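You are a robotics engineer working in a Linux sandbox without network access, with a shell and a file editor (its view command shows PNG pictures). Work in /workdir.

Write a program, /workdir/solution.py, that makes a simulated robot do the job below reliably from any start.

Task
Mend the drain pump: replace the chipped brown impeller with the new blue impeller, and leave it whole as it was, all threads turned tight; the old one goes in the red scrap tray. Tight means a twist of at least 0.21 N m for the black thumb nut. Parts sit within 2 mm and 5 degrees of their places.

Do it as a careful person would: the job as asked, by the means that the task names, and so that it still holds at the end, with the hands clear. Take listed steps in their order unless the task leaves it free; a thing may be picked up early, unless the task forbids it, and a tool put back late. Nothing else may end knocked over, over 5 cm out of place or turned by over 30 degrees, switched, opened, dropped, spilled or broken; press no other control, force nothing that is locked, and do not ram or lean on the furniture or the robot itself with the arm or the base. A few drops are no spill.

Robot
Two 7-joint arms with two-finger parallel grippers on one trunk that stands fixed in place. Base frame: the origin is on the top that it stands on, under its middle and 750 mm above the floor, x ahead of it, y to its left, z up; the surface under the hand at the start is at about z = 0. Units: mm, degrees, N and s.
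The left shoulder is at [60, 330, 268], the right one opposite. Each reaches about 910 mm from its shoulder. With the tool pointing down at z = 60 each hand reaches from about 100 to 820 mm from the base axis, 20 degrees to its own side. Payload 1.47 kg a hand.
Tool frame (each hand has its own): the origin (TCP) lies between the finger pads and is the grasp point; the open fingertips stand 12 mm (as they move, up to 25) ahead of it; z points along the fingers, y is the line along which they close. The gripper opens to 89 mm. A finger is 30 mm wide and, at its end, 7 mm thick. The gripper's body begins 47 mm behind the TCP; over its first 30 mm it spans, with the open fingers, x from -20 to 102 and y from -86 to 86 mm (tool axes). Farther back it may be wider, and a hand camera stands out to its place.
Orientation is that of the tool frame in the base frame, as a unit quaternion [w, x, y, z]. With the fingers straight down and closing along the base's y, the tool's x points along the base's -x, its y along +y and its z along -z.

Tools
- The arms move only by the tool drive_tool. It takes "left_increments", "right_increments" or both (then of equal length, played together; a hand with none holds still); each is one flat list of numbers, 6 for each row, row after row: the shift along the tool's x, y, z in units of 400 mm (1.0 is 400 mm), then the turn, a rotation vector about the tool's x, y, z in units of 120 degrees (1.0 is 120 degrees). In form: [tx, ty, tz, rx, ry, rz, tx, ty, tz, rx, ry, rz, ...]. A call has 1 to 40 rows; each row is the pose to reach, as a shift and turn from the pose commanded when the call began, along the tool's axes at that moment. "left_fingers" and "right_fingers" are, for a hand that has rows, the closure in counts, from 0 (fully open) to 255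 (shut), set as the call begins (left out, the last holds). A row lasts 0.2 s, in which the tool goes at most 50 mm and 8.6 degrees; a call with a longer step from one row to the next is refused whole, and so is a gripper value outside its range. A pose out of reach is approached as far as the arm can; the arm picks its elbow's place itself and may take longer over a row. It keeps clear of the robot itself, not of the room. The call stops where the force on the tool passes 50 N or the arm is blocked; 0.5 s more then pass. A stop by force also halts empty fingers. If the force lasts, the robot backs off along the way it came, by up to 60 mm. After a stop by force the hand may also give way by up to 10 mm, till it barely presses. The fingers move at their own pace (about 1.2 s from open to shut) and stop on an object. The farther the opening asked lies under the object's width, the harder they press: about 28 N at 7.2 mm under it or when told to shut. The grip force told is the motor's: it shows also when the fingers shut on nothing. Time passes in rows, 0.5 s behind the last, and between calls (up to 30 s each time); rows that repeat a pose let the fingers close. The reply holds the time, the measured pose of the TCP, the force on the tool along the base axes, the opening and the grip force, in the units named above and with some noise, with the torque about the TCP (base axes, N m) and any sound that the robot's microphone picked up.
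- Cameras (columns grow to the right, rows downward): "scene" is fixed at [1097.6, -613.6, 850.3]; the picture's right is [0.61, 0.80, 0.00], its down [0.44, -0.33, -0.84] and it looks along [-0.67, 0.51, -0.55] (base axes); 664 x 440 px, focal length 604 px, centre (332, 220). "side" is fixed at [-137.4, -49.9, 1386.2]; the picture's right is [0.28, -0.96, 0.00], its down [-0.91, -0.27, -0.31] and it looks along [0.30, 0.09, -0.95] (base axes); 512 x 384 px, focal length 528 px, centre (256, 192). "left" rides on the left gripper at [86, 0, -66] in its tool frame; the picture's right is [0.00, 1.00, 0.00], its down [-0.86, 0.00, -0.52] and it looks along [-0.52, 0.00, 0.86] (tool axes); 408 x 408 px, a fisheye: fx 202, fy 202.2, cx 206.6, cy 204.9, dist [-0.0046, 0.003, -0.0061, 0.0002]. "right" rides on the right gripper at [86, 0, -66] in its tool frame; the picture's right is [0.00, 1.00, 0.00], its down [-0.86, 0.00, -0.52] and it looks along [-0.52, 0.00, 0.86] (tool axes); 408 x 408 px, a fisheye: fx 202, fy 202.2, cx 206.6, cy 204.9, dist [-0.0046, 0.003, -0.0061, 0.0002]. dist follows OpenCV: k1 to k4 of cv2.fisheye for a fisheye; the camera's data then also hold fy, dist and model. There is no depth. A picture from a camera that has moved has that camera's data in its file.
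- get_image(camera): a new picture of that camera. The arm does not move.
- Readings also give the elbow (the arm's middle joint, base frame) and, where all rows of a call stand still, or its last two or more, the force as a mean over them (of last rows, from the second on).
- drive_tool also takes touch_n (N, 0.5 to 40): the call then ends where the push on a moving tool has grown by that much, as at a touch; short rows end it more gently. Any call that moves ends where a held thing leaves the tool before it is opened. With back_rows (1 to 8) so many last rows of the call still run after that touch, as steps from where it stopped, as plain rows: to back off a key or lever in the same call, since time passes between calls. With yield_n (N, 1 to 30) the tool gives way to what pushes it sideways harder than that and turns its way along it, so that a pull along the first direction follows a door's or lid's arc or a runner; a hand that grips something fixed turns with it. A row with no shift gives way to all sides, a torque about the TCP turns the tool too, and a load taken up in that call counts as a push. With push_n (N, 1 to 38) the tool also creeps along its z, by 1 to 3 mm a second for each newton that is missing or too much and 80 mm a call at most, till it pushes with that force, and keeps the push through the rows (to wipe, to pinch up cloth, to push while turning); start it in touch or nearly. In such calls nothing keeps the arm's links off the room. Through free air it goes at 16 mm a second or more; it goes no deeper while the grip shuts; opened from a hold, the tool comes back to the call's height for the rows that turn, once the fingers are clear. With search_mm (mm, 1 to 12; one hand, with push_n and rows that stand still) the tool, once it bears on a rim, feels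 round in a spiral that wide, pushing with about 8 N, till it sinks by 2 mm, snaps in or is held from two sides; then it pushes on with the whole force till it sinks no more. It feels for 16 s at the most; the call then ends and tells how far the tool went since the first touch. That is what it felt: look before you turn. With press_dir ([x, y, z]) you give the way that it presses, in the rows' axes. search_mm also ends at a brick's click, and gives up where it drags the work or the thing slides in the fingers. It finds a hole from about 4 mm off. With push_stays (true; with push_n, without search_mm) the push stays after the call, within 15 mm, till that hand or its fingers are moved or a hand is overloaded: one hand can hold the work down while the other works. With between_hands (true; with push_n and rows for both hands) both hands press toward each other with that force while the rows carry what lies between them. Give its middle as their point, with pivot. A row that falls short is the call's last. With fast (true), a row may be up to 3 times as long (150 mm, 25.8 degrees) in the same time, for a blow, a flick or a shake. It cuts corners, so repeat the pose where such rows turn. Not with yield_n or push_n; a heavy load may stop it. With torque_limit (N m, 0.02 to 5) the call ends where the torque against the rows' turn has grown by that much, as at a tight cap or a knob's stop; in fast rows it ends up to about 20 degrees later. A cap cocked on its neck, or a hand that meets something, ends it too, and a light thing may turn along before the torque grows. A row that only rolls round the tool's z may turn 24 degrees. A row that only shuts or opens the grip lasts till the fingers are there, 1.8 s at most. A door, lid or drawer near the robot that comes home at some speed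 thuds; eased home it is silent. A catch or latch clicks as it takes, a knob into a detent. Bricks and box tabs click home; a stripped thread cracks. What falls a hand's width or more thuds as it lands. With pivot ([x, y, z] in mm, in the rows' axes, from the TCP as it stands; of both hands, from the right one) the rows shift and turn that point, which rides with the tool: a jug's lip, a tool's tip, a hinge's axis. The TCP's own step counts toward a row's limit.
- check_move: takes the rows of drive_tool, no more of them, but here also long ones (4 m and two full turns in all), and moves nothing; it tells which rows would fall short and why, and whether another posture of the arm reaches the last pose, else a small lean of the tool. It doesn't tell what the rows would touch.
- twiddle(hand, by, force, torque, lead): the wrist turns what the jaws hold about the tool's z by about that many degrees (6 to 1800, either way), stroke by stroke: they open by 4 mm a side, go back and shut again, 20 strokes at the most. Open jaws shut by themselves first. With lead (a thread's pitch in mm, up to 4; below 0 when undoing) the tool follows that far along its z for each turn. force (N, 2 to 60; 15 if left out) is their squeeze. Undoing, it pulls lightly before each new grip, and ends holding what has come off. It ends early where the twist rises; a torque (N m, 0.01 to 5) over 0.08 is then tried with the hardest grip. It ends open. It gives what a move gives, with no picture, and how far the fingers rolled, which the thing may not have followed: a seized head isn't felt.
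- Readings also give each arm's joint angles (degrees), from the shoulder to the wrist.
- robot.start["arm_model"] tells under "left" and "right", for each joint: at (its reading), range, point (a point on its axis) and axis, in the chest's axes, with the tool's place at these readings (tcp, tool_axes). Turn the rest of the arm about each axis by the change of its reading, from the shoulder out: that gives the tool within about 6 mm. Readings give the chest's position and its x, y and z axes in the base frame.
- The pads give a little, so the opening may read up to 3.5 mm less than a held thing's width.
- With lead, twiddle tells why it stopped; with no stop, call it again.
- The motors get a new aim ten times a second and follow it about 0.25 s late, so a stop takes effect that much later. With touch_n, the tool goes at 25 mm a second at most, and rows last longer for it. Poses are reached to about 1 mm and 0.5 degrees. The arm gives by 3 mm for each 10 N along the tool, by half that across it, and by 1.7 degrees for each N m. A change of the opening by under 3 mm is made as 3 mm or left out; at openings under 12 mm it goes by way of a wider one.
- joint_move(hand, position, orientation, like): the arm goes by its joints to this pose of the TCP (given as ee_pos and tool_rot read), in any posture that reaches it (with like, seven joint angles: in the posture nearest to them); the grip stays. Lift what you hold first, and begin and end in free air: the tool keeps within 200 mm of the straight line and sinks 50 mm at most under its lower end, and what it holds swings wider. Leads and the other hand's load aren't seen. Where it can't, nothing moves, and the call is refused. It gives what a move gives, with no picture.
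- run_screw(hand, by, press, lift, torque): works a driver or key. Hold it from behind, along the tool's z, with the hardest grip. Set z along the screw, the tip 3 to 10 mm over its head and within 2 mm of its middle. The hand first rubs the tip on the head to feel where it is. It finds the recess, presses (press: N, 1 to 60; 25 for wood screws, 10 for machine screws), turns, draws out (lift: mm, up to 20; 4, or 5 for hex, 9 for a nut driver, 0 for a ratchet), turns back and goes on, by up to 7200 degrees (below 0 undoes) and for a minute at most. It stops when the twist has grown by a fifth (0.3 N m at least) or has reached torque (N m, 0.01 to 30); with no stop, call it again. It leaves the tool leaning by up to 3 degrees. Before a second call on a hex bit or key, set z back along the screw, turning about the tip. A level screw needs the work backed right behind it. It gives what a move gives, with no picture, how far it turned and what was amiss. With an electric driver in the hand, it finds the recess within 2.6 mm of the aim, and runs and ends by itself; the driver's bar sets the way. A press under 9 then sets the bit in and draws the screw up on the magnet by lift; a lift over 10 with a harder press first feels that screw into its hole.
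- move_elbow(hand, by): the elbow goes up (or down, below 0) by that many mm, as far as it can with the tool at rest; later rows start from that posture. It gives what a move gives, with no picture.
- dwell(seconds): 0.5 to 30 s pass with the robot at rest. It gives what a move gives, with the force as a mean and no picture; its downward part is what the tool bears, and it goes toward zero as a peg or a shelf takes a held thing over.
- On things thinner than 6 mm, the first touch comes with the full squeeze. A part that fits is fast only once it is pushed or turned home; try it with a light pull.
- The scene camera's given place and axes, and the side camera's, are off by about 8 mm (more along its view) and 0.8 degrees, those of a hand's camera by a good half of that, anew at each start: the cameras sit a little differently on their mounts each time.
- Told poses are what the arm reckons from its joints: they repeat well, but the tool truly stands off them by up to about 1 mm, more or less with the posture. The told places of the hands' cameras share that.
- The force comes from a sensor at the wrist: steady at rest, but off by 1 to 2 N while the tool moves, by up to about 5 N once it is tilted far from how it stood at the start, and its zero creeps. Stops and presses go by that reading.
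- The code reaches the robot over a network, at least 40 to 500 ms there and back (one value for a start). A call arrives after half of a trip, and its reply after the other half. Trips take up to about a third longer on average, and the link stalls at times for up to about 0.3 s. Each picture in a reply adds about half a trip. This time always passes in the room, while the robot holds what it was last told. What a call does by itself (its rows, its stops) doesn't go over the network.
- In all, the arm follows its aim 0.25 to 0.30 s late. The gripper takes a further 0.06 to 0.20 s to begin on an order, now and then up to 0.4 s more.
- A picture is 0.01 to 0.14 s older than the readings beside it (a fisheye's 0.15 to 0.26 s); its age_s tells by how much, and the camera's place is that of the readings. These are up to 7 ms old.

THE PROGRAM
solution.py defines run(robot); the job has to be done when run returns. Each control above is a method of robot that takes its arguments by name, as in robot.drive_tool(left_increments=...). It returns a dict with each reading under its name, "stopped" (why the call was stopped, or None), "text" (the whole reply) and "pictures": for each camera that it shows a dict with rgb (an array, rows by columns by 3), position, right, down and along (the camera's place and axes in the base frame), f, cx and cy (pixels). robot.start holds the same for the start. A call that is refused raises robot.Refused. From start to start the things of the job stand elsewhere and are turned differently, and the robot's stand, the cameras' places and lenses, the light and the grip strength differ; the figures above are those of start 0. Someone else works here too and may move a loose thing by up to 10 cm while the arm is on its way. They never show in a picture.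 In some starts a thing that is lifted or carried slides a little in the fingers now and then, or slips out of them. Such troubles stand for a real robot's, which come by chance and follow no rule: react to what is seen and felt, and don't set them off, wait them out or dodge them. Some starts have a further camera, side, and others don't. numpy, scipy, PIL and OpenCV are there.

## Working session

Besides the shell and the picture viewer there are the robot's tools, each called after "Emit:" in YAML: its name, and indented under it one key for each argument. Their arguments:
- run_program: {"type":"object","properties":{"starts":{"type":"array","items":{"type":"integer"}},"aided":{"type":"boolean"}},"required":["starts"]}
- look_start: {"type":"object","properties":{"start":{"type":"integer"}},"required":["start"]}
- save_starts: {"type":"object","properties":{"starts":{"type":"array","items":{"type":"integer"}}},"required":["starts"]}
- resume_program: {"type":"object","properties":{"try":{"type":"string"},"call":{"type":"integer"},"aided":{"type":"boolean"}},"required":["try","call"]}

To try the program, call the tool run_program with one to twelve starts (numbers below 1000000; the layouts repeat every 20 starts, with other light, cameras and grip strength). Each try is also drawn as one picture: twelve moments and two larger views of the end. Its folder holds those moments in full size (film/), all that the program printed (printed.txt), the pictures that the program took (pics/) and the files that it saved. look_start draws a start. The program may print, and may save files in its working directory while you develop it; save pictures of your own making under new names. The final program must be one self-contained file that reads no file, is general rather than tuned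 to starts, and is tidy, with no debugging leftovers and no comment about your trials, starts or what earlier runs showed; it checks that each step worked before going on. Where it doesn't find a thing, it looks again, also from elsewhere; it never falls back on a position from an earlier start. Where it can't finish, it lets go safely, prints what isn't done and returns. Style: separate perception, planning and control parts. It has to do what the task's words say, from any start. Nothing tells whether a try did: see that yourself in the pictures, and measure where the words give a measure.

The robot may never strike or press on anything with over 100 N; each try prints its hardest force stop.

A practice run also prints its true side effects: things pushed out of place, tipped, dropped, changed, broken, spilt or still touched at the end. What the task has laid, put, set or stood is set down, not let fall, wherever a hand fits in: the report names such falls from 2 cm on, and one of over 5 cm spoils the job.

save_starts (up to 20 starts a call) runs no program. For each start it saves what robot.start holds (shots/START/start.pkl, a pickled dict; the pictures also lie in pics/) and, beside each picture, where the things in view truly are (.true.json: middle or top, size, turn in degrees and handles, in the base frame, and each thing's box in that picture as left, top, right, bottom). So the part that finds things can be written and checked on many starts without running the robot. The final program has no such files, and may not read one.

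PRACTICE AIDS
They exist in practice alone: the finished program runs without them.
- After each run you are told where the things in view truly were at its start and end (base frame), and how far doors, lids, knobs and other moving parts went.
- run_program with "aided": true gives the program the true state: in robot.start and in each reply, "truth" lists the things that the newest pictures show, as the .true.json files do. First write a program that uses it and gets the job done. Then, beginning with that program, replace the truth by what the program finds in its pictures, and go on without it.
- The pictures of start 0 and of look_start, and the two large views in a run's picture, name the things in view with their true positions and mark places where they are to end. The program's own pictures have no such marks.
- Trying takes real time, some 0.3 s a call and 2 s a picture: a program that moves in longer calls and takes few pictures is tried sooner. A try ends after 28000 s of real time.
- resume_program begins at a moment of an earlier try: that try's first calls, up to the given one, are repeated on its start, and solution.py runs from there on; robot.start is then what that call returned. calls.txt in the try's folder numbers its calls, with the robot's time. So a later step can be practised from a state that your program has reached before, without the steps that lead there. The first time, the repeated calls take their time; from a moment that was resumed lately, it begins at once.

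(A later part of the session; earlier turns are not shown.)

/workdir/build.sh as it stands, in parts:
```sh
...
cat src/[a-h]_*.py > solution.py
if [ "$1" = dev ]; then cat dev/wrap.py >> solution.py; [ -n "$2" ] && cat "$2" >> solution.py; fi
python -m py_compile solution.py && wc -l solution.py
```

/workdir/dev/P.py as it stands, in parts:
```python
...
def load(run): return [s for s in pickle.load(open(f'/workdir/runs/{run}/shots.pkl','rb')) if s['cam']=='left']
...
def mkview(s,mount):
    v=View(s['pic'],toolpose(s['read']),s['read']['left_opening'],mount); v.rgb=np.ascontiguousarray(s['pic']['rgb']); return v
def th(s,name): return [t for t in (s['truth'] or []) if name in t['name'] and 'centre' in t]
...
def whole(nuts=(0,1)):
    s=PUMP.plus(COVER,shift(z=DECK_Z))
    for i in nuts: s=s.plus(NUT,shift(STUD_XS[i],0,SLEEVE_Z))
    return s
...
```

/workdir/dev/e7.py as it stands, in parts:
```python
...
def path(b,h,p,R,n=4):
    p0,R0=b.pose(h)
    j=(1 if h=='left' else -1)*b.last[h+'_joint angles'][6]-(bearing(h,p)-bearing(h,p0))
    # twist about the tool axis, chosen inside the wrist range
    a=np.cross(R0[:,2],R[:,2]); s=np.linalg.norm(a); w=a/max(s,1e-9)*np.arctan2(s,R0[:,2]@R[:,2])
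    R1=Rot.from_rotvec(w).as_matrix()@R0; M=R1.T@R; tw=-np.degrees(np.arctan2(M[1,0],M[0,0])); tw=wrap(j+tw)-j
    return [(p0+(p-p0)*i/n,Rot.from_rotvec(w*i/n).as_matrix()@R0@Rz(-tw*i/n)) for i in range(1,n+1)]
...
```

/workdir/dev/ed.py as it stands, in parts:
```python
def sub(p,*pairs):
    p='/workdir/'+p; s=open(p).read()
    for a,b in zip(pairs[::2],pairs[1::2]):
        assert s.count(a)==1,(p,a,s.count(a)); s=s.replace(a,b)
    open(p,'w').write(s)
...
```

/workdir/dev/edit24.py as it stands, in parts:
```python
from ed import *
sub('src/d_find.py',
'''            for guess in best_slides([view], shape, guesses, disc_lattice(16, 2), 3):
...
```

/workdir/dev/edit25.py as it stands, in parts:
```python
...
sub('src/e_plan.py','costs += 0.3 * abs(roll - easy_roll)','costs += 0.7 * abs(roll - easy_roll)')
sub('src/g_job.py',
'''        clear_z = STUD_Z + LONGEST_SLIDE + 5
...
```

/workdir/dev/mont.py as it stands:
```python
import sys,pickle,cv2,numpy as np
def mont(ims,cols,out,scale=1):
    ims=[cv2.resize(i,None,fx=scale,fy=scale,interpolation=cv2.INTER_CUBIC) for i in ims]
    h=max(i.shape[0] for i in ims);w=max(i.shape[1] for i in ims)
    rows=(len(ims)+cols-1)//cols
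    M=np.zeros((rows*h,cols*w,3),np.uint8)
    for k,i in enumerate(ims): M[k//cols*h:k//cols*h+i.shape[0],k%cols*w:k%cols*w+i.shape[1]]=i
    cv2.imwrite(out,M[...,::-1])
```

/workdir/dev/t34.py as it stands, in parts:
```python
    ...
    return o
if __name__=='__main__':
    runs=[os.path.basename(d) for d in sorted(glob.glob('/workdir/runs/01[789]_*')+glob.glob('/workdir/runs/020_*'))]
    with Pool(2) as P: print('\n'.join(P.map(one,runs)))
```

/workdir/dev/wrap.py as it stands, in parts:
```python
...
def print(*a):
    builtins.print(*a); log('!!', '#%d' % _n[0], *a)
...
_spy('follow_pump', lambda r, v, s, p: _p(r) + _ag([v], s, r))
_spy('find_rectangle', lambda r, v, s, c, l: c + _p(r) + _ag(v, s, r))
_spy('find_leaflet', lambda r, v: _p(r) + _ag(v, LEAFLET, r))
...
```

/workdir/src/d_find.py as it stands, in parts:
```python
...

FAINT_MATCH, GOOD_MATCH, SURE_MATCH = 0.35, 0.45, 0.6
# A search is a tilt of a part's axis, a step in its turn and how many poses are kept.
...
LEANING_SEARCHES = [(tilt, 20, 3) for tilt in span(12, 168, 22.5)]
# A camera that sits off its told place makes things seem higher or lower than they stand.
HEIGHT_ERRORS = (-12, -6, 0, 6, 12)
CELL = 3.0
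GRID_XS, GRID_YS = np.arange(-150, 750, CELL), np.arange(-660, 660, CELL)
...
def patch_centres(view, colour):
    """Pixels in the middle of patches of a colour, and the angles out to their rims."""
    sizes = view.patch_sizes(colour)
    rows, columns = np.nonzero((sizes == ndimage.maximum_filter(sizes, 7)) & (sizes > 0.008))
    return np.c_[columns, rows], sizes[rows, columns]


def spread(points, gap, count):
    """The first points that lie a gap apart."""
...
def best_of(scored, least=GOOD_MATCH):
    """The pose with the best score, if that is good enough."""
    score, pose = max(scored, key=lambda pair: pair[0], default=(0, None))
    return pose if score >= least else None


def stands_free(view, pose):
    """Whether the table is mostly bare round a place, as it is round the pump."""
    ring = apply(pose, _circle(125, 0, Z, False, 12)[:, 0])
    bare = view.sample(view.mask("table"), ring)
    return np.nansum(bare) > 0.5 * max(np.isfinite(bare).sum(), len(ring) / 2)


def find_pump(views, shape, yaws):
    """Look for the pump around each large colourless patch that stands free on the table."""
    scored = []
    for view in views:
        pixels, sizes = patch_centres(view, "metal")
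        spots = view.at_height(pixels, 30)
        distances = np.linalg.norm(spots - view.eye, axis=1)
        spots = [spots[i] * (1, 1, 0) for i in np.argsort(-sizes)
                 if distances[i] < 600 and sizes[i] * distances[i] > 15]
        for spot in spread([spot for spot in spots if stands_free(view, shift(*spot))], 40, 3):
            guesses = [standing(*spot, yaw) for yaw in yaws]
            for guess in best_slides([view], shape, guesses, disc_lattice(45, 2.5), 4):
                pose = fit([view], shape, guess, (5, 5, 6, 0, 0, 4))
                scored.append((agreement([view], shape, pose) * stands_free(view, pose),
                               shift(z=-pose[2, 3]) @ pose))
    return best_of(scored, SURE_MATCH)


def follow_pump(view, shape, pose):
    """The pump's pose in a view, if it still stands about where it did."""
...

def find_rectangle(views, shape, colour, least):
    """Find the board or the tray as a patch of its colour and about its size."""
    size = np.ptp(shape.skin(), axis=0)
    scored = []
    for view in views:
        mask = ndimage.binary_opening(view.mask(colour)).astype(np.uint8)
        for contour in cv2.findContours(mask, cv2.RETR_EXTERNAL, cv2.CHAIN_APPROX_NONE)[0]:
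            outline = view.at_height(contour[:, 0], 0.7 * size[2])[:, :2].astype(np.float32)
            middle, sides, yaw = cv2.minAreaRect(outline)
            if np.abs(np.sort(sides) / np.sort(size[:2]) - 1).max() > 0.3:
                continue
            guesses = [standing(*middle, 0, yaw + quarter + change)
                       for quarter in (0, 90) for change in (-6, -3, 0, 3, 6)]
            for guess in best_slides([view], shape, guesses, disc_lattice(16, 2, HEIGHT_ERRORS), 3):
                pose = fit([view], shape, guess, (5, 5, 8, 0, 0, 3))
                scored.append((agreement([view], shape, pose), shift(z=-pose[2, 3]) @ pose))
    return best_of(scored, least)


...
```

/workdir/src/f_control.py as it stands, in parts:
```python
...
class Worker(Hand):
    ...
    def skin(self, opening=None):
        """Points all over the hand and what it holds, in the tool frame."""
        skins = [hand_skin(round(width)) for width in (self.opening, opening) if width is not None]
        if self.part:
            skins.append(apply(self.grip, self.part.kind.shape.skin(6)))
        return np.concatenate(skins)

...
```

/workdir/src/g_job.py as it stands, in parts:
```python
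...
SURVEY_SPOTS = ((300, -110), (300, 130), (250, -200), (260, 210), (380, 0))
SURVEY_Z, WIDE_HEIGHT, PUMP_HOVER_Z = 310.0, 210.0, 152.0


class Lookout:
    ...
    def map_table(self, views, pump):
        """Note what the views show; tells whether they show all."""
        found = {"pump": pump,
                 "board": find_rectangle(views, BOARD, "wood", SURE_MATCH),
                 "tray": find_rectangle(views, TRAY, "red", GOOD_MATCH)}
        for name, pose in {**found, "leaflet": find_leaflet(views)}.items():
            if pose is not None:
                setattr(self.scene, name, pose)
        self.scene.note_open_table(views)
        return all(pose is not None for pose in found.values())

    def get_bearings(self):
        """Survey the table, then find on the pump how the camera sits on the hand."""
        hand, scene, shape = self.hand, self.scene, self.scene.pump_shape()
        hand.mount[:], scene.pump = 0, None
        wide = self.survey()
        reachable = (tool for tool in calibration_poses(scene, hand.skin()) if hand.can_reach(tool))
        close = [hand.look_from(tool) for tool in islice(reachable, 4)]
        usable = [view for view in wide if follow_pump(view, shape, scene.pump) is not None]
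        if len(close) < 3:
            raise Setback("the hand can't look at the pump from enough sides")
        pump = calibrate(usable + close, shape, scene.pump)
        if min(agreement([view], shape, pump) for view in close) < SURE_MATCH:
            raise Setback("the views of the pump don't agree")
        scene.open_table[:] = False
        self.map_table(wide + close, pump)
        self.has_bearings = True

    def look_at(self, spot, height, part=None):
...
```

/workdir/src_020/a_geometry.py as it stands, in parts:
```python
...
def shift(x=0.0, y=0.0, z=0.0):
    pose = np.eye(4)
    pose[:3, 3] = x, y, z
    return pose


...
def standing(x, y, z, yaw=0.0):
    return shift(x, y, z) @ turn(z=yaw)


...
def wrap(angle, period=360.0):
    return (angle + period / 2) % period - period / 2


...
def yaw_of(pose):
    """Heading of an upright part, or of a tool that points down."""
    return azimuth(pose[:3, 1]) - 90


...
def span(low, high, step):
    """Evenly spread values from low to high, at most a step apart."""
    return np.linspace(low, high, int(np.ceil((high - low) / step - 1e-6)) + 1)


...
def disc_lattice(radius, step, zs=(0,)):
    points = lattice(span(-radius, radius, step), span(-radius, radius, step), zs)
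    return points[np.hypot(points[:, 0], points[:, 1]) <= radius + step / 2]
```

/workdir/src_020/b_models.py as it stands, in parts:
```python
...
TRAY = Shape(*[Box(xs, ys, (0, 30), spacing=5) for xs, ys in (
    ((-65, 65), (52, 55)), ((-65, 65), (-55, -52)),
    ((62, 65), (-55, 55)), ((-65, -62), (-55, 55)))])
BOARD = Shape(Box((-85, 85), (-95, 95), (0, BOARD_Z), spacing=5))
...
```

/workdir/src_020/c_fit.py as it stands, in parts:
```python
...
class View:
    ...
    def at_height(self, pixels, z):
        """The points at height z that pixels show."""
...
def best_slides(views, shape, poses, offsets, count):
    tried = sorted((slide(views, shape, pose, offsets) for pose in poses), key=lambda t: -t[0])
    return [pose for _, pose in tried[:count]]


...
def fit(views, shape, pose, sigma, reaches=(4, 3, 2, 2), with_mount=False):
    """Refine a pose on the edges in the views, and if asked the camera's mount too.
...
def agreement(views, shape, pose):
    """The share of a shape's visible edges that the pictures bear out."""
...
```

```bash
cd /workdir; grep calibrate runs/019_start41/log.txt runs/018_start41/log.txt| cut -c1-170; cat > dev/t35.py <<'E'
from P import *
from multiprocessing import Pool
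def cands(views, shape, yaws):
    scored = []
    for view in views:
        pixels, sizes = patch_centres(view, "metal")
        spots = view.at_height(pixels, 30)
        distances = np.linalg.norm(spots - view.eye, axis=1)
        spots = [spots[i] * (1, 1, 0) for i in np.argsort(-sizes)
                 if distances[i] < 600 and sizes[i] * distances[i] > 15]
        for spot in spread([spot for spot in spots if stands_free(view, shift(*spot))], 40, 3):
            guesses = [standing(*spot, yaw) for yaw in yaws]
            for guess in best_slides([view], shape, guesses, disc_lattice(45, 2.5), 4):
                pose = fit([view], shape, guess, (5, 5, 6, 0, 0, 4))
                scored.append((agreement([view], shape, pose) * stands_free(view, pose), pose))
    return scored
def one(run):
    S=load(run); vs=[mkview(s,np.zeros(6)) for s in S[:2]]
    t=[t for s in S[:6] for t in th(s,'motor')][0]
    sc=cands(vs,whole(),range(0,360,6))
    ok=lambda p: np.linalg.norm(p[:2,3]-t['centre'][:2])<22 and abs(wrap(yaw_of(p)-t['yaw']))<6
    g=cv2.cvtColor(vs[0].rgb,cv2.COLOR_RGB2GRAY).astype(float)
    sharp=np.percentile(np.hypot(*np.gradient(g))[50:300,60:350],99)
    return '%s right %.2f wrong %.2f sharp %.0f mean %.0f'%(run,max([s for s,p in sc if ok(p)],default=0),max([s for s,p in sc if not ok(p)],default=0),sharp,g[50:300,60:350].mean())
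if __name__=='__main__':
    runs=[os.path.basename(d) for d in sorted(glob.glob('/workdir/runs/01[789]_*')+glob.glob('/workdir/runs/02[01]_*'))]
    runs=list({r.split('start')[1]:r for r in runs}.values())
    with Pool(2) as P: print('\n'.join(sorted(P.map(one,runs),key=lambda s:s.split()[2])))
E
cd dev; python3 t35.py
```

```text
runs/019_start41/log.txt:  * calibrate [217.1 -200.6 0.0] y-35.0 t0.0ag 0.68 0.65 0.58 0.67 0.39 0.65 mount [0.18, -0.02, 13.76, -0.16, 0.15, 0.29] 0.9s
runs/019_start41/log.txt:  * calibrate [216.6 -200.5 0.0] y-35.7 t0.0ag 0.60 0.64 0.32 0.52 0.25 0.36 mount [-1.61, 1.65, 10.93, -0.22, 0.48, 0.68] 0.9s
runs/019_start41/log.txt:  * calibrate [216.6 -199.9 0.0] y-35.5 t0.0ag 0.54 0.63 0.29 0.49 0.27 0.32 mount [-2.3, 2.82, 9.44, -0.26, 0.71, 0.89] 0.9s
runs/019_start41/log.txt:  * calibrate [216.5 -200.2 0.0] y-35.2 t0.0ag 0.60 0.66 0.28 0.52 0.25 0.32 mount [-1.34, 2.45, 10.81, -0.04, 0.55, 0.65] 0.9s
runs/019_start41/log.txt:  * calibrate [215.9 -200.4 0.0] y-35.1 t0.0ag 0.58 0.65 0.25 0.43 0.27 0.32 mount [-1.72, 3.97, 10.39, 0.25, 0.62, 0.77] 0.9s
runs/019_start41/log.txt:  * calibrate [216.1 -200.0 0.0] y-35.7 t0.0ag 0.52 0.64 0.29 0.44 0.27 0.32 mount [-2.32, 3.07, 9.49, -0.18, 0.7, 0.91] 0.9s
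runs/019_start41/log.txt:  * calibrate [216.9 -200.7 0.0] y-35.4 t0.0ag 0.65 0.65 0.41 0.62 0.38 0.54 mount [-0.83, 0.49, 12.84, -0.12, 0.32, 0.36] 0.9s
runs/019_start41/log.txt:  * calibrate [216.6 -200.0 0.0] y-35.1 t0.0ag 0.57 0.65 0.30 0.48 0.26 0.33 mount [-2.01, 2.58, 10.0, -0.18, 0.68, 0.81] 0.9s
runs/018_start41/log.txt:  * calibrate [217.2 -200.8 0.0] y-35.0 t0.0ag 0.68 0.64 0.67 0.69 0.72 0.74 mount [-0.23, -0.48, 14.67, -0.04, 0.2, 0.16] 1.0s
021_start107 right 0.65 wrong 0.56 sharp 44 mean 128
018_start42 right 0.67 wrong 0.58 sharp 40 mean 113
020_start41 right 0.68 wrong 0.57 sharp 44 mean 115
017_start34 right 0.69 wrong 0.60 sharp 51 mean 124
018_start54 right 0.69 wrong 0.61 sharp 48 mean 115
017_start9 right 0.71 wrong 0.60 sharp 48 mean 110
018_start47 right 0.71 wrong 0.57 sharp 54 mean 123
019_start52 right 0.71 wrong 0.65 sharp 52 mean 113
019_start60 right 0.71 wrong 0.62 sharp 47 mean 129
021_start90 right 0.71 wrong 0.61 sharp 48 mean 124
018_start51 right 0.72 wrong 0.63 sharp 48 mean 118
020_start81 right 0.72 wrong 0.58 sharp 56 mean 115
020_start95 right 0.72 wrong 0.60 sharp 64 mean 126
021_start103 right 0.72 wrong 0.58 sharp 51 mean 123
017_start0 right 0.73 wrong 0.64 sharp 51 mean 142
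017_start15 right 0.73 wrong 0.61 sharp 60 mean 125
017_start16 right 0.73 wrong 0.59 sharp 63 mean 145
017_start18 right 0.73 wrong 0.61 sharp 58 mean 120
019_start66 right 0.73 wrong 0.58 sharp 54 mean 122
020_start67 right 0.73 wrong 0.63 sharp 66 mean 139
020_start93 right 0.73 wrong 0.58 sharp 61 mean 120
018_start46 right 0.74 wrong 0.62 sharp 63 mean 127
019_start69 right 0.74 wrong 0.63 sharp 62 mean 114
020_start75 right 0.74 wrong 0.61 sharp 62 mean 115
019_start79 right 0.74 wrong 0.63 sharp 49 mean 119
021_start105 right 0.74 wrong 0.63 sharp 55 mean 120
017_start19 right 0.75 wrong 0.64 sharp 66 mean 135
017_start24 right 0.75 wrong 0.60 sharp 53 mean 111
018_start45 right 0.75 wrong 0.64 sharp 64 mean 132
019_start78 right 0.75 wrong 0.65 sharp 66 mean 131
021_start106 right 0.75 wrong 0.65 sharp 72 mean 126
021_start108 right 0.75 wrong 0.57 sharp 49 mean 95
021_start109 right 0.75 wrong 0.63 sharp 55 mean 116
017_start8 right 0.76 wrong 0.58 sharp 61 mean 116
018_start50 right 0.76 wrong 0.66 sharp 60 mean 133
019_start73 right 0.76 wrong 0.60 sharp 70 mean 117
020_start76 right 0.76 wrong 0.61 sharp 61 mean 129
020_start83 right 0.76 wrong 0.61 sharp 59 mean 122
020_start88 right 0.76 wrong 0.57 sharp 53 mean 103
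021_start97 right 0.76 wrong 0.62 sharp 64 mean 145
021_start101 right 0.76 wrong 0.64 sharp 69 mean 110
021_start102 right 0.76 wrong 0.67 sharp 59 mean 144
017_start13 right 0.77 wrong 0.59 sharp 63 mean 102
018_start3 right 0.77 wrong 0.62 sharp 57 mean 93
018_start44 right 0.77 wrong 0.63 sharp 72 mean 130
019_start68 right 0.77 wrong 0.58 sharp 63 mean 123
020_start84 right 0.77 wrong 0.65 sharp 58 mean 127
021_start104 right 0.77 wrong 0.65 sharp 61 mean 134
018_start57 right 0.78 wrong 0.67 sharp 71 mean 119
021_start100 right 0.78 wrong 0.65 sharp 71 mean 117
017_start37 right 0.79 wrong 0.69 sharp 71 mean 119
```

```bash
cd /workdir/dev; cat > edit26.py <<'E'
from ed import *
sub('src/d_find.py',
'''# A camera that sits off its told place makes things seem higher or lower than they stand.
HEIGHT_ERRORS = (-12, -6, 0, 6, 12)
''','',
'FAINT_MATCH, GOOD_MATCH, SURE_MATCH = 0.35, 0.45, 0.6','FAINT_MATCH, GOOD_MATCH, CLEAR_MATCH, SURE_MATCH = 0.35, 0.45, 0.52, 0.6',
'''    return best_of(scored, SURE_MATCH)


def follow_pump''','''    return best_of(scored, CLEAR_MATCH)


def follow_pump''',
'''def find_rectangle(views, shape, colour, least):
    """Find the board or the tray as a patch of its colour and about its size."""
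    size = np.ptp(shape.skin(), axis=0)
''','''def find_rectangle(views, shape, colour, least, slack=0):
    """Find the board or the tray as a patch of its colour and about its size.

    It may seem to stand higher or lower than the table by `slack`.
    """
    size, offsets = np.ptp(shape.skin(), axis=0), disc_lattice(16, 2, span(-slack, slack, 6))
''',
'''disc_lattice(16, 2, HEIGHT_ERRORS), 3):
                pose = fit([view], shape, guess, (5, 5, 8, 0, 0, 3))
''','''offsets, 3):
                pose = fit([view], shape, guess, (5, 5, slack, 0, 0, 3))
''')
sub('src/g_job.py',
'''SURVEY_Z, WIDE_HEIGHT, PUMP_HOVER_Z = 310.0, 210.0, 152.0
''','''SURVEY_Z, WIDE_HEIGHT, PUMP_HOVER_Z = 310.0, 210.0, 152.0
UNCALIBRATED_SLACK = 12
''',
'''        found = {"pump": pump,
                 "board": find_rectangle(views, BOARD, "wood", SURE_MATCH),
                 "tray": find_rectangle(views, TRAY, "red", GOOD_MATCH)}
''','''        slack = 0 if self.has_bearings else UNCALIBRATED_SLACK
        found = {"pump": pump,
                 "board": find_rectangle(views, BOARD, "wood", SURE_MATCH, slack),
                 "tray": find_rectangle(views, TRAY, "red", GOOD_MATCH, slack)}
''',
'''for view in close) < SURE_MATCH:''','''for view in close) < CLEAR_MATCH:''',
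'''        scene.open_table[:] = False
        self.map_table(wide + close, pump)
        self.has_bearings = True
''','''        self.has_bearings, scene.open_table[:] = True, False
        self.map_table(wide + close, pump)
''')
sub('dev/wrap.py',"lambda r, v, s, c, l: c","lambda r, v, s, c, l, sl=0: c")
E
python3 edit26.py; cd ..; ./build.sh; python3 dev/names.py; ./build.sh dev; grep -h "find_on_pegs\|find_in_hand" runs/020*/log.txt | sed 's/.*\(find_[a-z_]*\) \([a-z]*\).*ag \([0-9.]*\).*/\1 \2 \3/' | sort | awk '{k=$1" "$2; if(c[k]++<6) s[k]=s[k]" "$3} END{for(k in s) print k, c[k], s[k]}'; grep -h "None" runs/020*/log.txt | grep -v "rectangle\|leaflet" | cut -c1-150 | head -20
```

```text
2195 solution.py
undefined {}
unused []
unknown attrs []
long []
2263 solution.py
find_in_hand brown 1  0.56
find_in_hand thumb 60  0.65 0.66 0.66 0.67 0.68 0.68
find_on_pegs brown 20  0.63 0.66 0.66 0.67 0.67 0.68
find_on_pegs blue 20  0.64 0.67 0.67 0.67 0.69 0.69
find_in_hand cover 32  0.59 0.61 0.63 0.63 0.66 0.66
find_on_pegs thumb 148  0.46 0.49 0.51 0.53 0.54 0.55
find_on_pegs cover 20  0.59 0.63 0.64 0.64 0.65 0.65
find_in_hand blue 30  0.63 0.63 0.63 0.64 0.64 0.65
  * follow_pump None 0.1s
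  * find_part blue impellerNone 0.0s
```

Emit:
run_program:
  starts: [90,97,107,113,110,111,112,114,116,118,119,122]
  aided: true

```text
start 90: the program ran to its end; ended at 1364 s after 358 calls; force stops 0; side effects: none; picture: runs/022_start90/film.png
truly, at the start (base frame, mm): pump motor middle [334.0, -239.0, 59.0], turned -103.0 degrees; new blue impeller middle [258.0, 16.0, 18.0], turned -13.0 degrees; pump cover middle [322.0, -233.0, 98.0], turned -103.0 degrees; black thumb nut middle [347.0, -182.0, 114.0], turned -103.0 degrees; black thumb nut middle [323.0, -290.0, 114.0], turned -103.0 degrees; chipped brown impeller middle [334.0, -239.0, 82.0], turned -103.0 degrees; scrap top [249.0, 243.0, 4.0], turned -96.0 degrees; drain pump leaflet middle [544.0, 58.0, 133.0], turned -84.0 degrees; bagged beige trousers middle [352.0, -573.0, 29.0], turned -103.0 degrees; open laundry bag middle [365.0, -577.0, 21.0]; folded sarong middle [353.0, -574.0, 9.0], turned -103.0 degrees; pump parts board middle [261.0, 49.0, 4.0], turned -86.0 degrees; perfume spray bottle middle [629.0, -307.0, 29.0], turned 173.0 degrees; paper slip middle [624.0, -470.0, 1.0], its own corners [[616.0, -428.0, 0.0], [588.0, -493.0, 0.0], [632.0, -512.0, 0.0], [660.0, -448.0, 0.0]], 100% lying open; perfume bottle trigger middle [662.0, -238.0, 29.0], turned to -0.0 degrees (shut 0.0, open 16.0)
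truly, at the end (base frame, mm): pump motor middle [334.0, -239.0, 59.0], turned -103.0 degrees; new blue impeller middle [334.0, -239.0, 82.0], turned 77.0 degrees; pump cover middle [322.0, -233.0, 98.0], turned -104.0 degrees; black thumb nut middle [347.0, -182.0, 114.0], turned -139.0 degrees; black thumb nut middle [323.0, -289.0, 114.0], turned 130.0 degrees; chipped brown impeller middle [249.0, 242.0, 14.0], turned -150.0 degrees; scrap top [249.0, 243.0, 4.0], turned -96.0 degrees; drain pump leaflet middle [544.0, 58.0, 133.0], turned -84.0 degrees; pump parts board middle [261.0, 49.0, 4.0], turned -86.0 degrees; red scrap tray middle [249.0, 243.0, 15.0], turned -96.0 degrees; bagged beige trousers middle [352.0, -573.0, 29.0], turned -103.0 degrees; open laundry bag middle [365.0, -577.0, 21.0]; folded sarong middle [353.0, -574.0, 9.0], turned -103.0 degrees
truly, parts that move: perfume bottle trigger turns from 0 (shut) to 16 (open) degrees: -0 at the start, -0 to -0 on the way, -0 at the end
Trying to screw on the first thumb nut: the thumb nut no longer lies where it was seen.
The pump is mended.

start 97: the program ran to its end; ended at 1168 s after 339 calls; force stops 0; side effects: none; picture: runs/022_start97/film.png
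truly, at the start (base frame, mm): pump motor middle [349.0, -165.0, 59.0], turned -56.0 degrees; new blue impeller middle [208.0, 70.0, 16.0], turned 162.0 degrees; pump cover middle [336.0, -170.0, 98.0], turned -56.0 degrees; black thumb nut middle [316.0, -117.0, 114.0], turned -56.0 degrees; black thumb nut middle [378.0, -208.0, 114.0], turned -56.0 degrees; scrap top [257.0, 232.0, 4.0], turned -90.0 degrees; drain pump leaflet middle [560.0, 50.0, 133.0], turned -90.0 degrees; pump parts board middle [307.0, 47.0, 4.0], turned -91.0 degrees; red scrap tray middle [257.0, 232.0, 15.0], turned -90.0 degrees
truly, at the end (base frame, mm): pump motor middle [348.0, -165.0, 59.0], turned -56.0 degrees; new blue impeller middle [348.0, -165.0, 82.0], turned 124.0 degrees; pump cover middle [335.0, -170.0, 98.0], turned -55.0 degrees; black thumb nut middle [316.0, -117.0, 114.0], turned -7.0 degrees; black thumb nut middle [377.0, -208.0, 114.0], turned -157.0 degrees; chipped brown impeller middle [256.0, 236.0, 14.0], turned -145.0 degrees; scrap top [257.0, 232.0, 4.0], turned -90.0 degrees; pump parts board middle [307.0, 47.0, 4.0], turned -91.0 degrees; drain pump leaflet middle [560.0, 50.0, 133.0], turned -90.0 degrees; red scrap tray middle [257.0, 232.0, 15.0], turned -90.0 degrees; bagged beige trousers middle [352.0, -573.0, 29.0], turned -103.0 degrees; open laundry bag middle [365.0, -577.0, 21.0]; folded sarong middle [353.0, -574.0, 9.0], turned -103.0 degrees
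truly, parts that move: perfume bottle trigger turns from 0 (shut) to 16 (open) degrees: -0 at the start, -0 to -0 on the way, -0 at the end
The pump is mended.

start 107: the program ran to its end; ended at 1231 s after 333 calls; force stops 0; side effects: none; picture: runs/022_start107/film.png
truly, at the start (base frame, mm): pump motor middle [179.0, -165.0, 59.0], turned -89.0 degrees; new blue impeller middle [200.0, 4.0, 18.0], turned 159.0 degrees; pump cover middle [166.0, -163.0, 98.0], turned -89.0 degrees; black thumb nut middle [178.0, -107.0, 114.0], turned -89.0 degrees; black thumb nut middle [180.0, -217.0, 114.0], turned -89.0 degrees; scrap top [208.0, 242.0, 4.0], turned -95.0 degrees; drain pump leaflet middle [490.0, 93.0, 133.0], turned -88.0 degrees; bagged beige trousers middle [302.0, -573.0, 29.0], turned -103.0 degrees; open laundry bag middle [315.0, -577.0, 21.0]; perfume bottle trigger middle [612.0, -238.0, 29.0], turned to -0.0 degrees (shut 0.0, open 16.0); folded sarong middle [303.0, -574.0, 9.0], turned -103.0 degrees; pump parts board middle [212.0, 53.0, 4.0], turned -87.0 degrees; perfume spray bottle middle [579.0, -307.0, 29.0], turned 173.0 degrees; paper slip middle [574.0, -470.0, 1.0], its own corners [[566.0, -428.0, 0.0], [538.0, -493.0, 0.0], [582.0, -512.0, 0.0], [610.0, -448.0, 0.0]], 100% lying open; folded t-shirt middle [813.0, 122.0, 93.0], turned -87.0 degrees; folded sweatshirt middle [824.0, 186.0, 138.0], turned -101.0 degrees
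truly, at the end (base frame, mm): pump motor middle [173.0, -160.0, 59.0], turned -90.0 degrees; new blue impeller middle [173.0, -160.0, 82.0], turned 90.0 degrees; pump cover middle [160.0, -158.0, 98.0], turned -89.0 degrees; black thumb nut middle [173.0, -102.0, 114.0], turned -134.0 degrees; black thumb nut middle [173.0, -212.0, 114.0], turned 170.0 degrees; chipped brown impeller middle [228.0, 240.0, 14.0], turned -175.0 degrees; scrap top [208.0, 242.0, 4.0], turned -95.0 degrees; drain pump leaflet middle [490.0, 93.0, 133.0], turned -88.0 degrees; pump parts board middle [212.0, 53.0, 4.0], turned -87.0 degrees; bagged beige trousers middle [302.0, -573.0, 29.0], turned -103.0 degrees; red scrap tray middle [208.0, 242.0, 15.0], turned -95.0 degrees; open laundry bag middle [315.0, -577.0, 21.0]; folded sarong middle [303.0, -574.0, 9.0], turned -103.0 degrees
truly, parts that move: perfume bottle trigger turns from 0 (shut) to 16 (open) degrees: -0 at the start, -0 to -0 on the way, -0 at the end
The pump is mended.

start 113: the program ran to its end; ended at 1175 s after 342 calls; force stops 0; side effects: none; picture: runs/022_start113/film.png
truly, at the start (base frame, mm): pump motor middle [238.0, -147.0, 59.0], turned -142.0 degrees; new blue impeller middle [237.0, 77.0, 18.0], turned 108.0 degrees; pump cover middle [232.0, -135.0, 98.0], turned -142.0 degrees; black thumb nut middle [283.0, -112.0, 114.0], turned -142.0 degrees; black thumb nut middle [197.0, -180.0, 114.0], turned -142.0 degrees; chipped brown impeller middle [238.0, -147.0, 82.0], turned -142.0 degrees; scrap top [259.0, 293.0, 4.0], turned -90.0 degrees; drain pump leaflet middle [553.0, 115.0, 133.0], turned -93.0 degrees; perfume spray bottle middle [629.0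, -257.0, 29.0], turned 173.0 degrees; bagged beige trousers middle [352.0, -523.0, 29.0], turned -103.0 degrees; open laundry bag middle [365.0, -527.0, 21.0]; pump parts board middle [288.0, 87.0, 4.0], turned -78.0 degrees; folded sarong middle [353.0, -524.0, 9.0], turned -103.0 degrees; paper slip middle [624.0, -420.0, 1.0], its own corners [[616.0, -379.0, 0.0], [588.0, -443.0, 0.0], [632.0, -462.0, 0.0], [660.0, -398.0, 0.0]], 100% lying open
truly, at the end (base frame, mm): pump motor middle [238.0, -147.0, 59.0], turned -142.0 degrees; new blue impeller middle [238.0, -148.0, 82.0], turned 128.0 degrees; pump cover middle [232.0, -135.0, 98.0], turned -142.0 degrees; black thumb nut middle [283.0, -111.0, 114.0], turned 166.0 degrees; black thumb nut middle [197.0, -179.0, 114.0], turned 135.0 degrees; chipped brown impeller middle [279.0, 289.0, 14.0], turned 0.0 degrees; scrap top [259.0, 293.0, 4.0], turned -90.0 degrees; drain pump leaflet middle [553.0, 115.0, 133.0], turned -93.0 degrees; pump parts board middle [288.0, 87.0, 4.0], turned -78.0 degrees; red scrap tray middle [259.0, 293.0, 15.0], turned -90.0 degrees; bagged beige trousers middle [352.0, -523.0, 29.0], turned -103.0 degrees; open laundry bag middle [365.0, -527.0, 21.0]; folded sarong middle [353.0, -524.0, 9.0], turned -103.0 degrees
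truly, parts that move: perfume bottle trigger turns from 0 (shut) to 16 (open) degrees: -0 at the start, -0 to -0 on the way, -0 at the end
The pump is mended.

start 110: the program ran to its end; ended at 1244 s after 352 calls; force stops 0; side effects: none; picture: runs/022_start110/film.png
truly, at the start (base frame, mm): pump motor middle [334.0, -239.0, 59.0], turned -103.0 degrees; new blue impeller middle [258.0, 16.0, 18.0], turned -13.0 degrees; pump cover middle [322.0, -233.0, 98.0], turned -103.0 degrees; black thumb nut middle [347.0, -182.0, 114.0], turned -103.0 degrees; black thumb nut middle [323.0, -290.0, 114.0], turned -103.0 degrees; chipped brown impeller middle [334.0, -239.0, 82.0], turned -103.0 degrees; scrap top [249.0, 243.0, 4.0], turned -96.0 degrees; drain pump leaflet middle [544.0, 58.0, 133.0], turned -84.0 degrees; pump parts board middle [261.0, 49.0, 4.0], turned -86.0 degrees; bagged beige trousers middle [352.0, -573.0, 29.0], turned -103.0 degrees; open laundry bag middle [365.0, -577.0, 21.0]; folded sarong middle [353.0, -574.0, 9.0], turned -103.0 degrees; red scrap tray middle [249.0, 243.0, 15.0], turned -96.0 degrees; perfume bottle trigger middle [662.0, -238.0, 29.0], turned to -0.0 degrees (shut 0.0, open 16.0); perfume spray bottle middle [629.0, -307.0, 29.0], turned 173.0 degrees; paper slip middle [624.0, -470.0, 1.0], its own corners [[616.0, -428.0, 0.0], [588.0, -493.0, 0.0], [632.0, -512.0, 0.0], [660.0, -448.0, 0.0]], 100% lying open
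truly, at the end (base frame, mm): pump motor middle [334.0, -239.0, 59.0], turned -103.0 degrees; new blue impeller middle [334.0, -239.0, 82.0], turned 77.0 degrees; pump cover middle [322.0, -233.0, 98.0], turned -103.0 degrees; black thumb nut middle [347.0, -182.0, 114.0], turned -82.0 degrees; black thumb nut middle [323.0, -290.0, 114.0], turned -49.0 degrees; chipped brown impeller middle [249.0, 242.0, 14.0], turned -150.0 degrees; scrap top [249.0, 243.0, 4.0], turned -96.0 degrees; drain pump leaflet middle [544.0, 58.0, 133.0], turned -84.0 degrees; pump parts board middle [261.0, 49.0, 4.0], turned -86.0 degrees; red scrap tray middle [249.0, 243.0, 15.0], turned -96.0 degrees; bagged beige trousers middle [352.0, -573.0, 29.0], turned -103.0 degrees; open laundry bag middle [365.0, -577.0, 21.0]; folded sarong middle [353.0, -574.0, 9.0], turned -103.0 degrees
truly, parts that move: perfume bottle trigger turns from 0 (shut) to 16 (open) degrees: -0 at the start, -0 to -0 on the way, -0 at the end
The pump is mended.

start 111: the program ran to its end; ended at 1237 s after 357 calls; force stops 0; side effects: none; picture: runs/022_start111/film.png
truly, at the start (base frame, mm): pump motor middle [276.0, -202.0, 59.0], turned -110.0 degrees; new blue impeller middle [247.0, 9.0, 18.0], turned 132.0 degrees; pump cover middle [265.0, -195.0, 98.0], turned -110.0 degrees; black thumb nut middle [296.0, -148.0, 114.0], turned -110.0 degrees; black thumb nut middle [259.0, -251.0, 114.0], turned -110.0 degrees; chipped brown impeller middle [276.0, -202.0, 82.0], turned -110.0 degrees; scrap top [302.0, 269.0, 4.0], turned -90.0 degrees; drain pump leaflet middle [590.0, 98.0, 133.0], turned -90.0 degrees; pump parts board middle [342.0, 87.0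, 4.0], turned -91.0 degrees; bagged beige trousers middle [402.0, -523.0, 29.0], turned -103.0 degrees; open laundry bag middle [415.0, -527.0, 21.0]; folded sarong middle [403.0, -524.0, 9.0], turned -103.0 degrees
truly, at the end (base frame, mm): pump motor middle [276.0, -202.0, 59.0], turned -110.0 degrees; new blue impeller middle [276.0, -202.0, 82.0], turned 160.0 degrees; pump cover middle [264.0, -194.0, 98.0], turned -110.0 degrees; black thumb nut middle [296.0, -148.0, 114.0], turned -102.0 degrees; black thumb nut middle [258.0, -251.0, 114.0], turned -32.0 degrees; chipped brown impeller middle [302.0, 269.0, 14.0], turned -135.0 degrees; scrap top [302.0, 269.0, 4.0], turned -90.0 degrees; pump parts board middle [342.0, 87.0, 4.0], turned -91.0 degrees; red scrap tray middle [302.0, 269.0, 15.0], turned -90.0 degrees; drain pump leaflet middle [590.0, 98.0, 133.0], turned -90.0 degrees; bagged beige trousers middle [402.0, -523.0, 29.0], turned -103.0 degrees; open laundry bag middle [416.0, -527.0, 21.0]; folded sarong middle [403.0, -524.0, 9.0], turned -103.0 degrees
truly, parts that move: perfume bottle trigger turns from 0 (shut) to 16 (open) degrees: -0 at the start, -0 to -0 on the way, -0 at the end
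Trying to take off the cover: the cover slipped out of the fingers.
The pump is mended.

start 112: the program ran to its end; ended at 1321 s after 435 calls; force stops 0; side effects: none; picture: runs/022_start112/film.png
truly, at the start (base frame, mm): pump motor middle [283.0, -192.0, 59.0], turned -76.0 degrees; new blue impeller middle [203.0, -29.0, 18.0], turned -66.0 degrees; pump cover middle [269.0, -193.0, 98.0], turned -76.0 degrees; black thumb nut middle [269.0, -136.0, 114.0], turned -76.0 degrees; black thumb nut middle [296.0, -243.0, 114.0], turned -76.0 degrees; scrap top [245.0, 230.0, 4.0], turned -98.0 degrees; bagged beige trousers middle [352.0, -573.0, 29.0], turned -103.0 degrees; open laundry bag middle [365.0, -577.0, 21.0]; folded sarong middle [353.0, -574.0, 9.0], turned -103.0 degrees; pump parts board middle [293.0, 30.0, 4.0], turned -101.0 degrees; drain pump leaflet middle [543.0, 64.0, 133.0], turned -93.0 degrees; paper slip middle [624.0, -470.0, 1.0], its own corners [[616.0, -429.0, 0.0], [588.0, -493.0, 0.0], [632.0, -512.0, 0.0], [660.0, -448.0, 0.0]], 100% lying open; perfume spray bottle middle [629.0, -307.0, 29.0], turned 173.0 degrees; folded sweater middle [811.0, -583.0, 129.0], turned -97.0 degrees; red scrap tray middle [245.0, 230.0, 15.0], turned -98.0 degrees
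truly, at the end (base frame, mm): pump motor middle [283.0, -192.0, 59.0], turned -76.0 degrees; new blue impeller middle [284.0, -193.0, 82.0], turned -165.0 degrees; pump cover middle [270.0, -193.0, 98.0], turned -75.0 degrees; black thumb nut middle [162.0, 97.0, 9.0], turned -109.0 degrees; black thumb nut middle [296.0, -243.0, 114.0], turned -168.0 degrees; chipped brown impeller middle [246.0, 230.0, 14.0], turned -139.0 degrees; scrap top [245.0, 230.0, 4.0], turned -98.0 degrees; drain pump leaflet middle [543.0, 64.0, 133.0], turned -93.0 degrees; red scrap tray middle [245.0, 230.0, 15.0], turned -98.0 degrees; pump parts board middle [293.0, 30.0, 4.0], turned -101.0 degrees; bagged beige trousers middle [352.0, -573.0, 29.0], turned -103.0 degrees; open laundry bag middle [365.0, -577.0, 21.0]; folded sarong middle [353.0, -574.0, 9.0], turned -103.0 degrees
truly, parts that move: perfume bottle trigger turns from 0 (shut) to 16 (open) degrees: -0 at the start, -0 to -0 on the way, -0 at the end
Trying to screw on the second thumb nut: the thumb nut no longer lies where it was seen.
Trying to screw on the second thumb nut: the thumb nut no longer lies where it was seen.
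Trying to screw on the second thumb nut: the thumb nut no longer lies where it was seen.
Trying to screw on the second thumb nut: the thumb nut no longer lies where it was seen.
Trying to screw on the second thumb nut: the thumb nut no longer lies where it was seen.
Trying to screw on the second thumb nut: the thumb nut no longer lies where it was seen.
Trying to screw on the second thumb nut: the thumb nut no longer lies where it was seen.
Trying to screw on the second thumb nut: the thumb nut no longer lies where it was seen.
Trying to screw on the second thumb nut: the thumb nut no longer lies where it was seen.
Trying to screw on the second thumb nut: the thumb nut no longer lies where it was seen.
Not done: screw on the second thumb nut; check that the first thumb nut is still tight.

start 114: the program ran to its end; ended at 1151 s after 343 calls; force stops 0; side effects: none; picture: runs/022_start114/film.png
truly, at the start (base frame, mm): pump motor middle [355.0, -180.0, 59.0], turned -80.0 degrees; new blue impeller middle [227.0, 37.0, 18.0], turned -62.0 degrees; pump cover middle [341.0, -179.0, 98.0], turned -80.0 degrees; black thumb nut middle [345.0, -123.0, 114.0], turned -80.0 degrees; black thumb nut middle [364.0, -231.0, 114.0], turned -80.0 degrees; chipped brown impeller middle [355.0, -180.0, 82.0], turned -80.0 degrees; scrap top [266.0, 230.0, 4.0], turned -71.0 degrees; drain pump leaflet middle [562.0, 71.0, 133.0], turned -91.0 degrees; pump parts board middle [299.0, 32.0, 4.0], turned -93.0 degrees; perfume spray bottle middle [629.0, -307.0, 29.0], turned 173.0 degrees; bagged beige trousers middle [352.0, -573.0, 29.0], turned -103.0 degrees
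truly, at the end (base frame, mm): pump motor middle [355.0, -180.0, 59.0], turned -80.0 degrees; new blue impeller middle [355.0, -180.0, 82.0], turned -170.0 degrees; pump cover middle [341.0, -180.0, 98.0], turned -80.0 degrees; black thumb nut middle [345.0, -123.0, 114.0], turned -131.0 degrees; black thumb nut middle [364.0, -231.0, 114.0], turned -170.0 degrees; chipped brown impeller middle [265.0, 229.0, 14.0], turned -135.0 degrees; scrap top [266.0, 230.0, 4.0], turned -71.0 degrees; drain pump leaflet middle [562.0, 71.0, 133.0], turned -91.0 degrees; red scrap tray middle [266.0, 230.0, 15.0], turned -71.0 degrees; pump parts board middle [299.0, 32.0, 4.0], turned -93.0 degrees; bagged beige trousers middle [352.0, -573.0, 29.0], turned -103.0 degrees; open laundry bag middle [365.0, -577.0, 21.0]; folded sarong middle [353.0, -574.0, 9.0], turned -103.0 degrees
truly, parts that move: perfume bottle trigger turns from 0 (shut) to 16 (open) degrees: -0 at the start, -0 to -0 on the way, -0 at the end
The pump is mended.

start 116: the program ran to its end; ended at 1171 s after 340 calls; force stops 0; side effects: none; picture: runs/022_start116/film.png
truly, at the start (base frame, mm): pump motor middle [217.0, -235.0, 59.0], turned -59.0 degrees; new blue impeller middle [227.0, 67.0, 18.0], turned -167.0 degrees; pump cover middle [204.0, -239.0, 98.0], turned -59.0 degrees; black thumb nut middle [187.0, -185.0, 114.0], turned -59.0 degrees; black thumb nut middle [244.0, -280.0, 114.0], turned -59.0 degrees; scrap top [260.0, 252.0, 4.0], turned -110.0 degrees; bagged beige trousers middle [352.0, -573.0, 29.0], turned -103.0 degrees; open laundry bag middle [365.0, -577.0, 21.0]; folded sarong middle [353.0, -574.0, 9.0], turned -103.0 degrees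; drain pump leaflet middle [544.0, 116.0, 133.0], turned -94.0 degrees; pump parts board middle [290.0, 40.0, 4.0], turned -90.0 degrees; paper slip middle [624.0, -470.0, 1.0], its own corners [[616.0, -428.0, 0.0], [588.0, -493.0, 0.0], [632.0, -512.0, 0.0], [660.0, -448.0, 0.0]], 100% lying open; perfume spray bottle middle [629.0, -307.0, 29.0], turned 173.0 degrees; perfume bottle trigger middle [662.0, -238.0, 29.0], turned to -0.0 degrees (shut 0.0, open 16.0)
truly, at the end (base frame, mm): pump motor middle [217.0, -235.0, 59.0], turned -59.0 degrees; new blue impeller middle [217.0, -235.0, 82.0], turned 121.0 degrees; pump cover middle [204.0, -239.0, 98.0], turned -60.0 degrees; black thumb nut middle [188.0, -185.0, 114.0], turned -101.0 degrees; black thumb nut middle [244.0, -279.0, 114.0], turned -36.0 degrees; chipped brown impeller middle [260.0, 255.0, 14.0], turned 165.0 degrees; scrap top [260.0, 252.0, 4.0], turned -110.0 degrees; drain pump leaflet middle [544.0, 116.0, 133.0], turned -94.0 degrees; pump parts board middle [290.0, 40.0, 4.0], turned -90.0 degrees; red scrap tray middle [260.0, 252.0, 15.0], turned -110.0 degrees; bagged beige trousers middle [352.0, -573.0, 29.0], turned -103.0 degrees; open laundry bag middle [365.0, -577.0, 21.0]; folded sarong middle [353.0, -574.0, 9.0], turned -103.0 degrees
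truly, parts that move: perfume bottle trigger turns from 0 (shut) to 16 (open) degrees: -0 at the start, -0 to -0 on the way, -0 at the end
The pump is mended.

start 118: the program ran to its end; ended at 1128 s after 326 calls; force stops 0; side effects: none; picture: runs/022_start118/film.png
truly, at the start (base frame, mm): pump motor middle [316.0, -129.0, 59.0], turned -67.0 degrees; new blue impeller middle [239.0, 109.0, 18.0], turned 90.0 degrees; pump cover middle [302.0, -131.0, 98.0], turned -67.0 degrees; black thumb nut middle [293.0, -76.0, 114.0], turned -67.0 degrees; black thumb nut middle [336.0, -177.0, 114.0], turned -67.0 degrees; chipped brown impeller middle [316.0, -129.0, 82.0], turned -67.0 degrees; scrap top [247.0, 271.0, 4.0], turned -81.0 degrees; drain pump leaflet middle [552.0, 114.0, 133.0], turned -93.0 degrees; pump parts board middle [267.0, 90.0, 4.0], turned -90.0 degrees; red scrap tray middle [247.0, 271.0, 15.0], turned -81.0 degrees; perfume spray bottle middle [629.0, -257.0, 29.0], turned 173.0 degrees
truly, at the end (base frame, mm): pump motor middle [316.0, -128.0, 59.0], turned -67.0 degrees; new blue impeller middle [316.0, -128.0, 82.0], turned 23.0 degrees; pump cover middle [302.0, -130.0, 98.0], turned -67.0 degrees; black thumb nut middle [292.0, -75.0, 114.0], turned -136.0 degrees; black thumb nut middle [336.0, -176.0, 114.0], turned -176.0 degrees; chipped brown impeller middle [267.0, 273.0, 14.0], turned -155.0 degrees; scrap top [247.0, 271.0, 4.0], turned -81.0 degrees; drain pump leaflet middle [552.0, 114.0, 133.0], turned -93.0 degrees; pump parts board middle [267.0, 90.0, 4.0], turned -90.0 degrees; red scrap tray middle [247.0, 271.0, 15.0], turned -81.0 degrees; bagged beige trousers middle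 [352.0, -523.0, 29.0], turned -103.0 degrees; open laundry bag middle [365.0, -527.0, 21.0]; folded sarong middle [353.0, -524.0, 9.0], turned -103.0 degrees
truly, parts that move: perfume bottle trigger turns from 0 (shut) to 16 (open) degrees: -0 at the start, -0 to -0 on the way, -0 at the end
The pump is mended.

start 119: the program ran to its end; ended at 1144 s after 329 calls; force stops 0; side effects: none; picture: runs/022_start119/film.png
truly, at the start (base frame, mm): pump motor middle [268.0, -219.0, 59.0], turned -102.0 degrees; new blue impeller middle [250.0, 58.0, 18.0], turned 51.0 degrees; pump cover middle [255.0, -213.0, 98.0], turned -102.0 degrees; black thumb nut middle [280.0, -162.0, 114.0], turned -102.0 degrees; black thumb nut middle [257.0, -270.0, 114.0], turned -102.0 degrees; scrap top [262.0, 251.0, 4.0], turned -87.0 degrees; drain pump leaflet middle [548.0, 88.0, 133.0], turned -87.0 degrees; bagged beige trousers middle [352.0, -573.0, 29.0], turned -103.0 degrees; open laundry bag middle [365.0, -577.0, 21.0]; folded sarong middle [353.0, -574.0, 9.0], turned -103.0 degrees; perfume spray bottle middle [629.0, -307.0, 29.0], turned 173.0 degrees; pump parts board middle [265.0, 56.0, 4.0], turned -84.0 degrees; paper slip middle [624.0, -470.0, 1.0], its own corners [[616.0, -429.0, 0.0], [588.0, -493.0, 0.0], [632.0, -512.0, 0.0], [660.0, -448.0, 0.0]], 100% lying open; perfume bottle trigger middle [662.0, -238.0, 29.0], turned to -0.0 degrees (shut 0.0, open 16.0)
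truly, at the end (base frame, mm): pump motor middle [268.0, -219.0, 59.0], turned -102.0 degrees; new blue impeller middle [268.0, -219.0, 82.0], turned 77.0 degrees; pump cover middle [255.0, -214.0, 98.0], turned -102.0 degrees; black thumb nut middle [280.0, -162.0, 114.0], turned -155.0 degrees; black thumb nut middle [257.0, -270.0, 114.0], turned -55.0 degrees; chipped brown impeller middle [263.0, 251.0, 14.0], turned -135.0 degrees; scrap top [262.0, 251.0, 4.0], turned -87.0 degrees; drain pump leaflet middle [548.0, 88.0, 133.0], turned -87.0 degrees; pump parts board middle [265.0, 56.0, 4.0], turned -84.0 degrees; red scrap tray middle [262.0, 251.0, 15.0], turned -87.0 degrees; bagged beige trousers middle [352.0, -573.0, 29.0], turned -103.0 degrees; open laundry bag middle [365.0, -577.0, 21.0]; folded sarong middle [353.0, -574.0, 9.0], turned -103.0 degrees
truly, parts that move: perfume bottle trigger turns from 0 (shut) to 16 (open) degrees: -0 at the start, -0 to -0 on the way, -0 at the end
The pump is mended.

start 122: the program ran to its end; ended at 1184 s after 350 calls; force stops 0; side effects: none; picture: runs/022_start122/film.png
truly, at the start (base frame, mm): pump motor middle [288.0, -138.0, 59.0], turned -45.0 degrees; new blue impeller middle [334.0, 47.0, 18.0], turned -136.0 degrees; pump cover middle [276.0, -146.0, 98.0], turned -45.0 degrees; black thumb nut middle [247.0, -97.0, 114.0], turned -45.0 degrees; black thumb nut middle [325.0, -175.0, 114.0], turned -45.0 degrees; chipped brown impeller middle [288.0, -138.0, 82.0], turned -45.0 degrees; scrap top [256.0, 318.0, 4.0], turned -88.0 degrees; drain pump leaflet middle [546.0, 103.0, 133.0], turned -87.0 degrees; pump parts board middle [302.0, 93.0,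 4.0], turned -100.0 degrees; perfume spray bottle middle [629.0, -257.0, 29.0], turned 173.0 degrees; bagged beige trousers middle [352.0, -523.0, 29.0], turned -103.0 degrees; red scrap tray middle [256.0, 318.0, 15.0], turned -88.0 degrees; open laundry bag middle [365.0, -527.0, 21.0]; perfume bottle trigger middle [662.0, -188.0, 29.0], turned to -0.0 degrees (shut 0.0, open 16.0); folded sarong middle [353.0, -524.0, 9.0], turned -103.0 degrees; paper slip middle [624.0, -420.0, 1.0], its own corners [[616.0, -379.0, 0.0], [588.0, -443.0, 0.0], [632.0, -462.0, 0.0], [660.0, -398.0, 0.0]], 100% lying open
truly, at the end (base frame, mm): pump motor middle [288.0, -138.0, 59.0], turned -45.0 degrees; new blue impeller middle [288.0, -138.0, 82.0], turned 135.0 degrees; pump cover middle [276.0, -145.0, 98.0], turned -46.0 degrees; black thumb nut middle [247.0, -96.0, 114.0], turned -65.0 degrees; black thumb nut middle [324.0, -175.0, 114.0], turned -151.0 degrees; chipped brown impeller middle [275.0, 320.0, 14.0], turned -180.0 degrees; scrap top [256.0, 318.0, 4.0], turned -88.0 degrees; drain pump leaflet middle [546.0, 103.0, 133.0], turned -87.0 degrees; pump parts board middle [302.0, 93.0, 4.0], turned -100.0 degrees; red scrap tray middle [256.0, 318.0, 15.0], turned -88.0 degrees; bagged beige trousers middle [352.0, -523.0, 29.0], turned -103.0 degrees; open laundry bag middle [365.0, -527.0, 21.0]; folded sarong middle [353.0, -524.0, 9.0], turned -103.0 degrees
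truly, parts that move: perfume bottle trigger turns from 0 (shut) to 16 (open) degrees: -0 at the start, -0 to -0 on the way, -0 at the end
The pump is mended.
```

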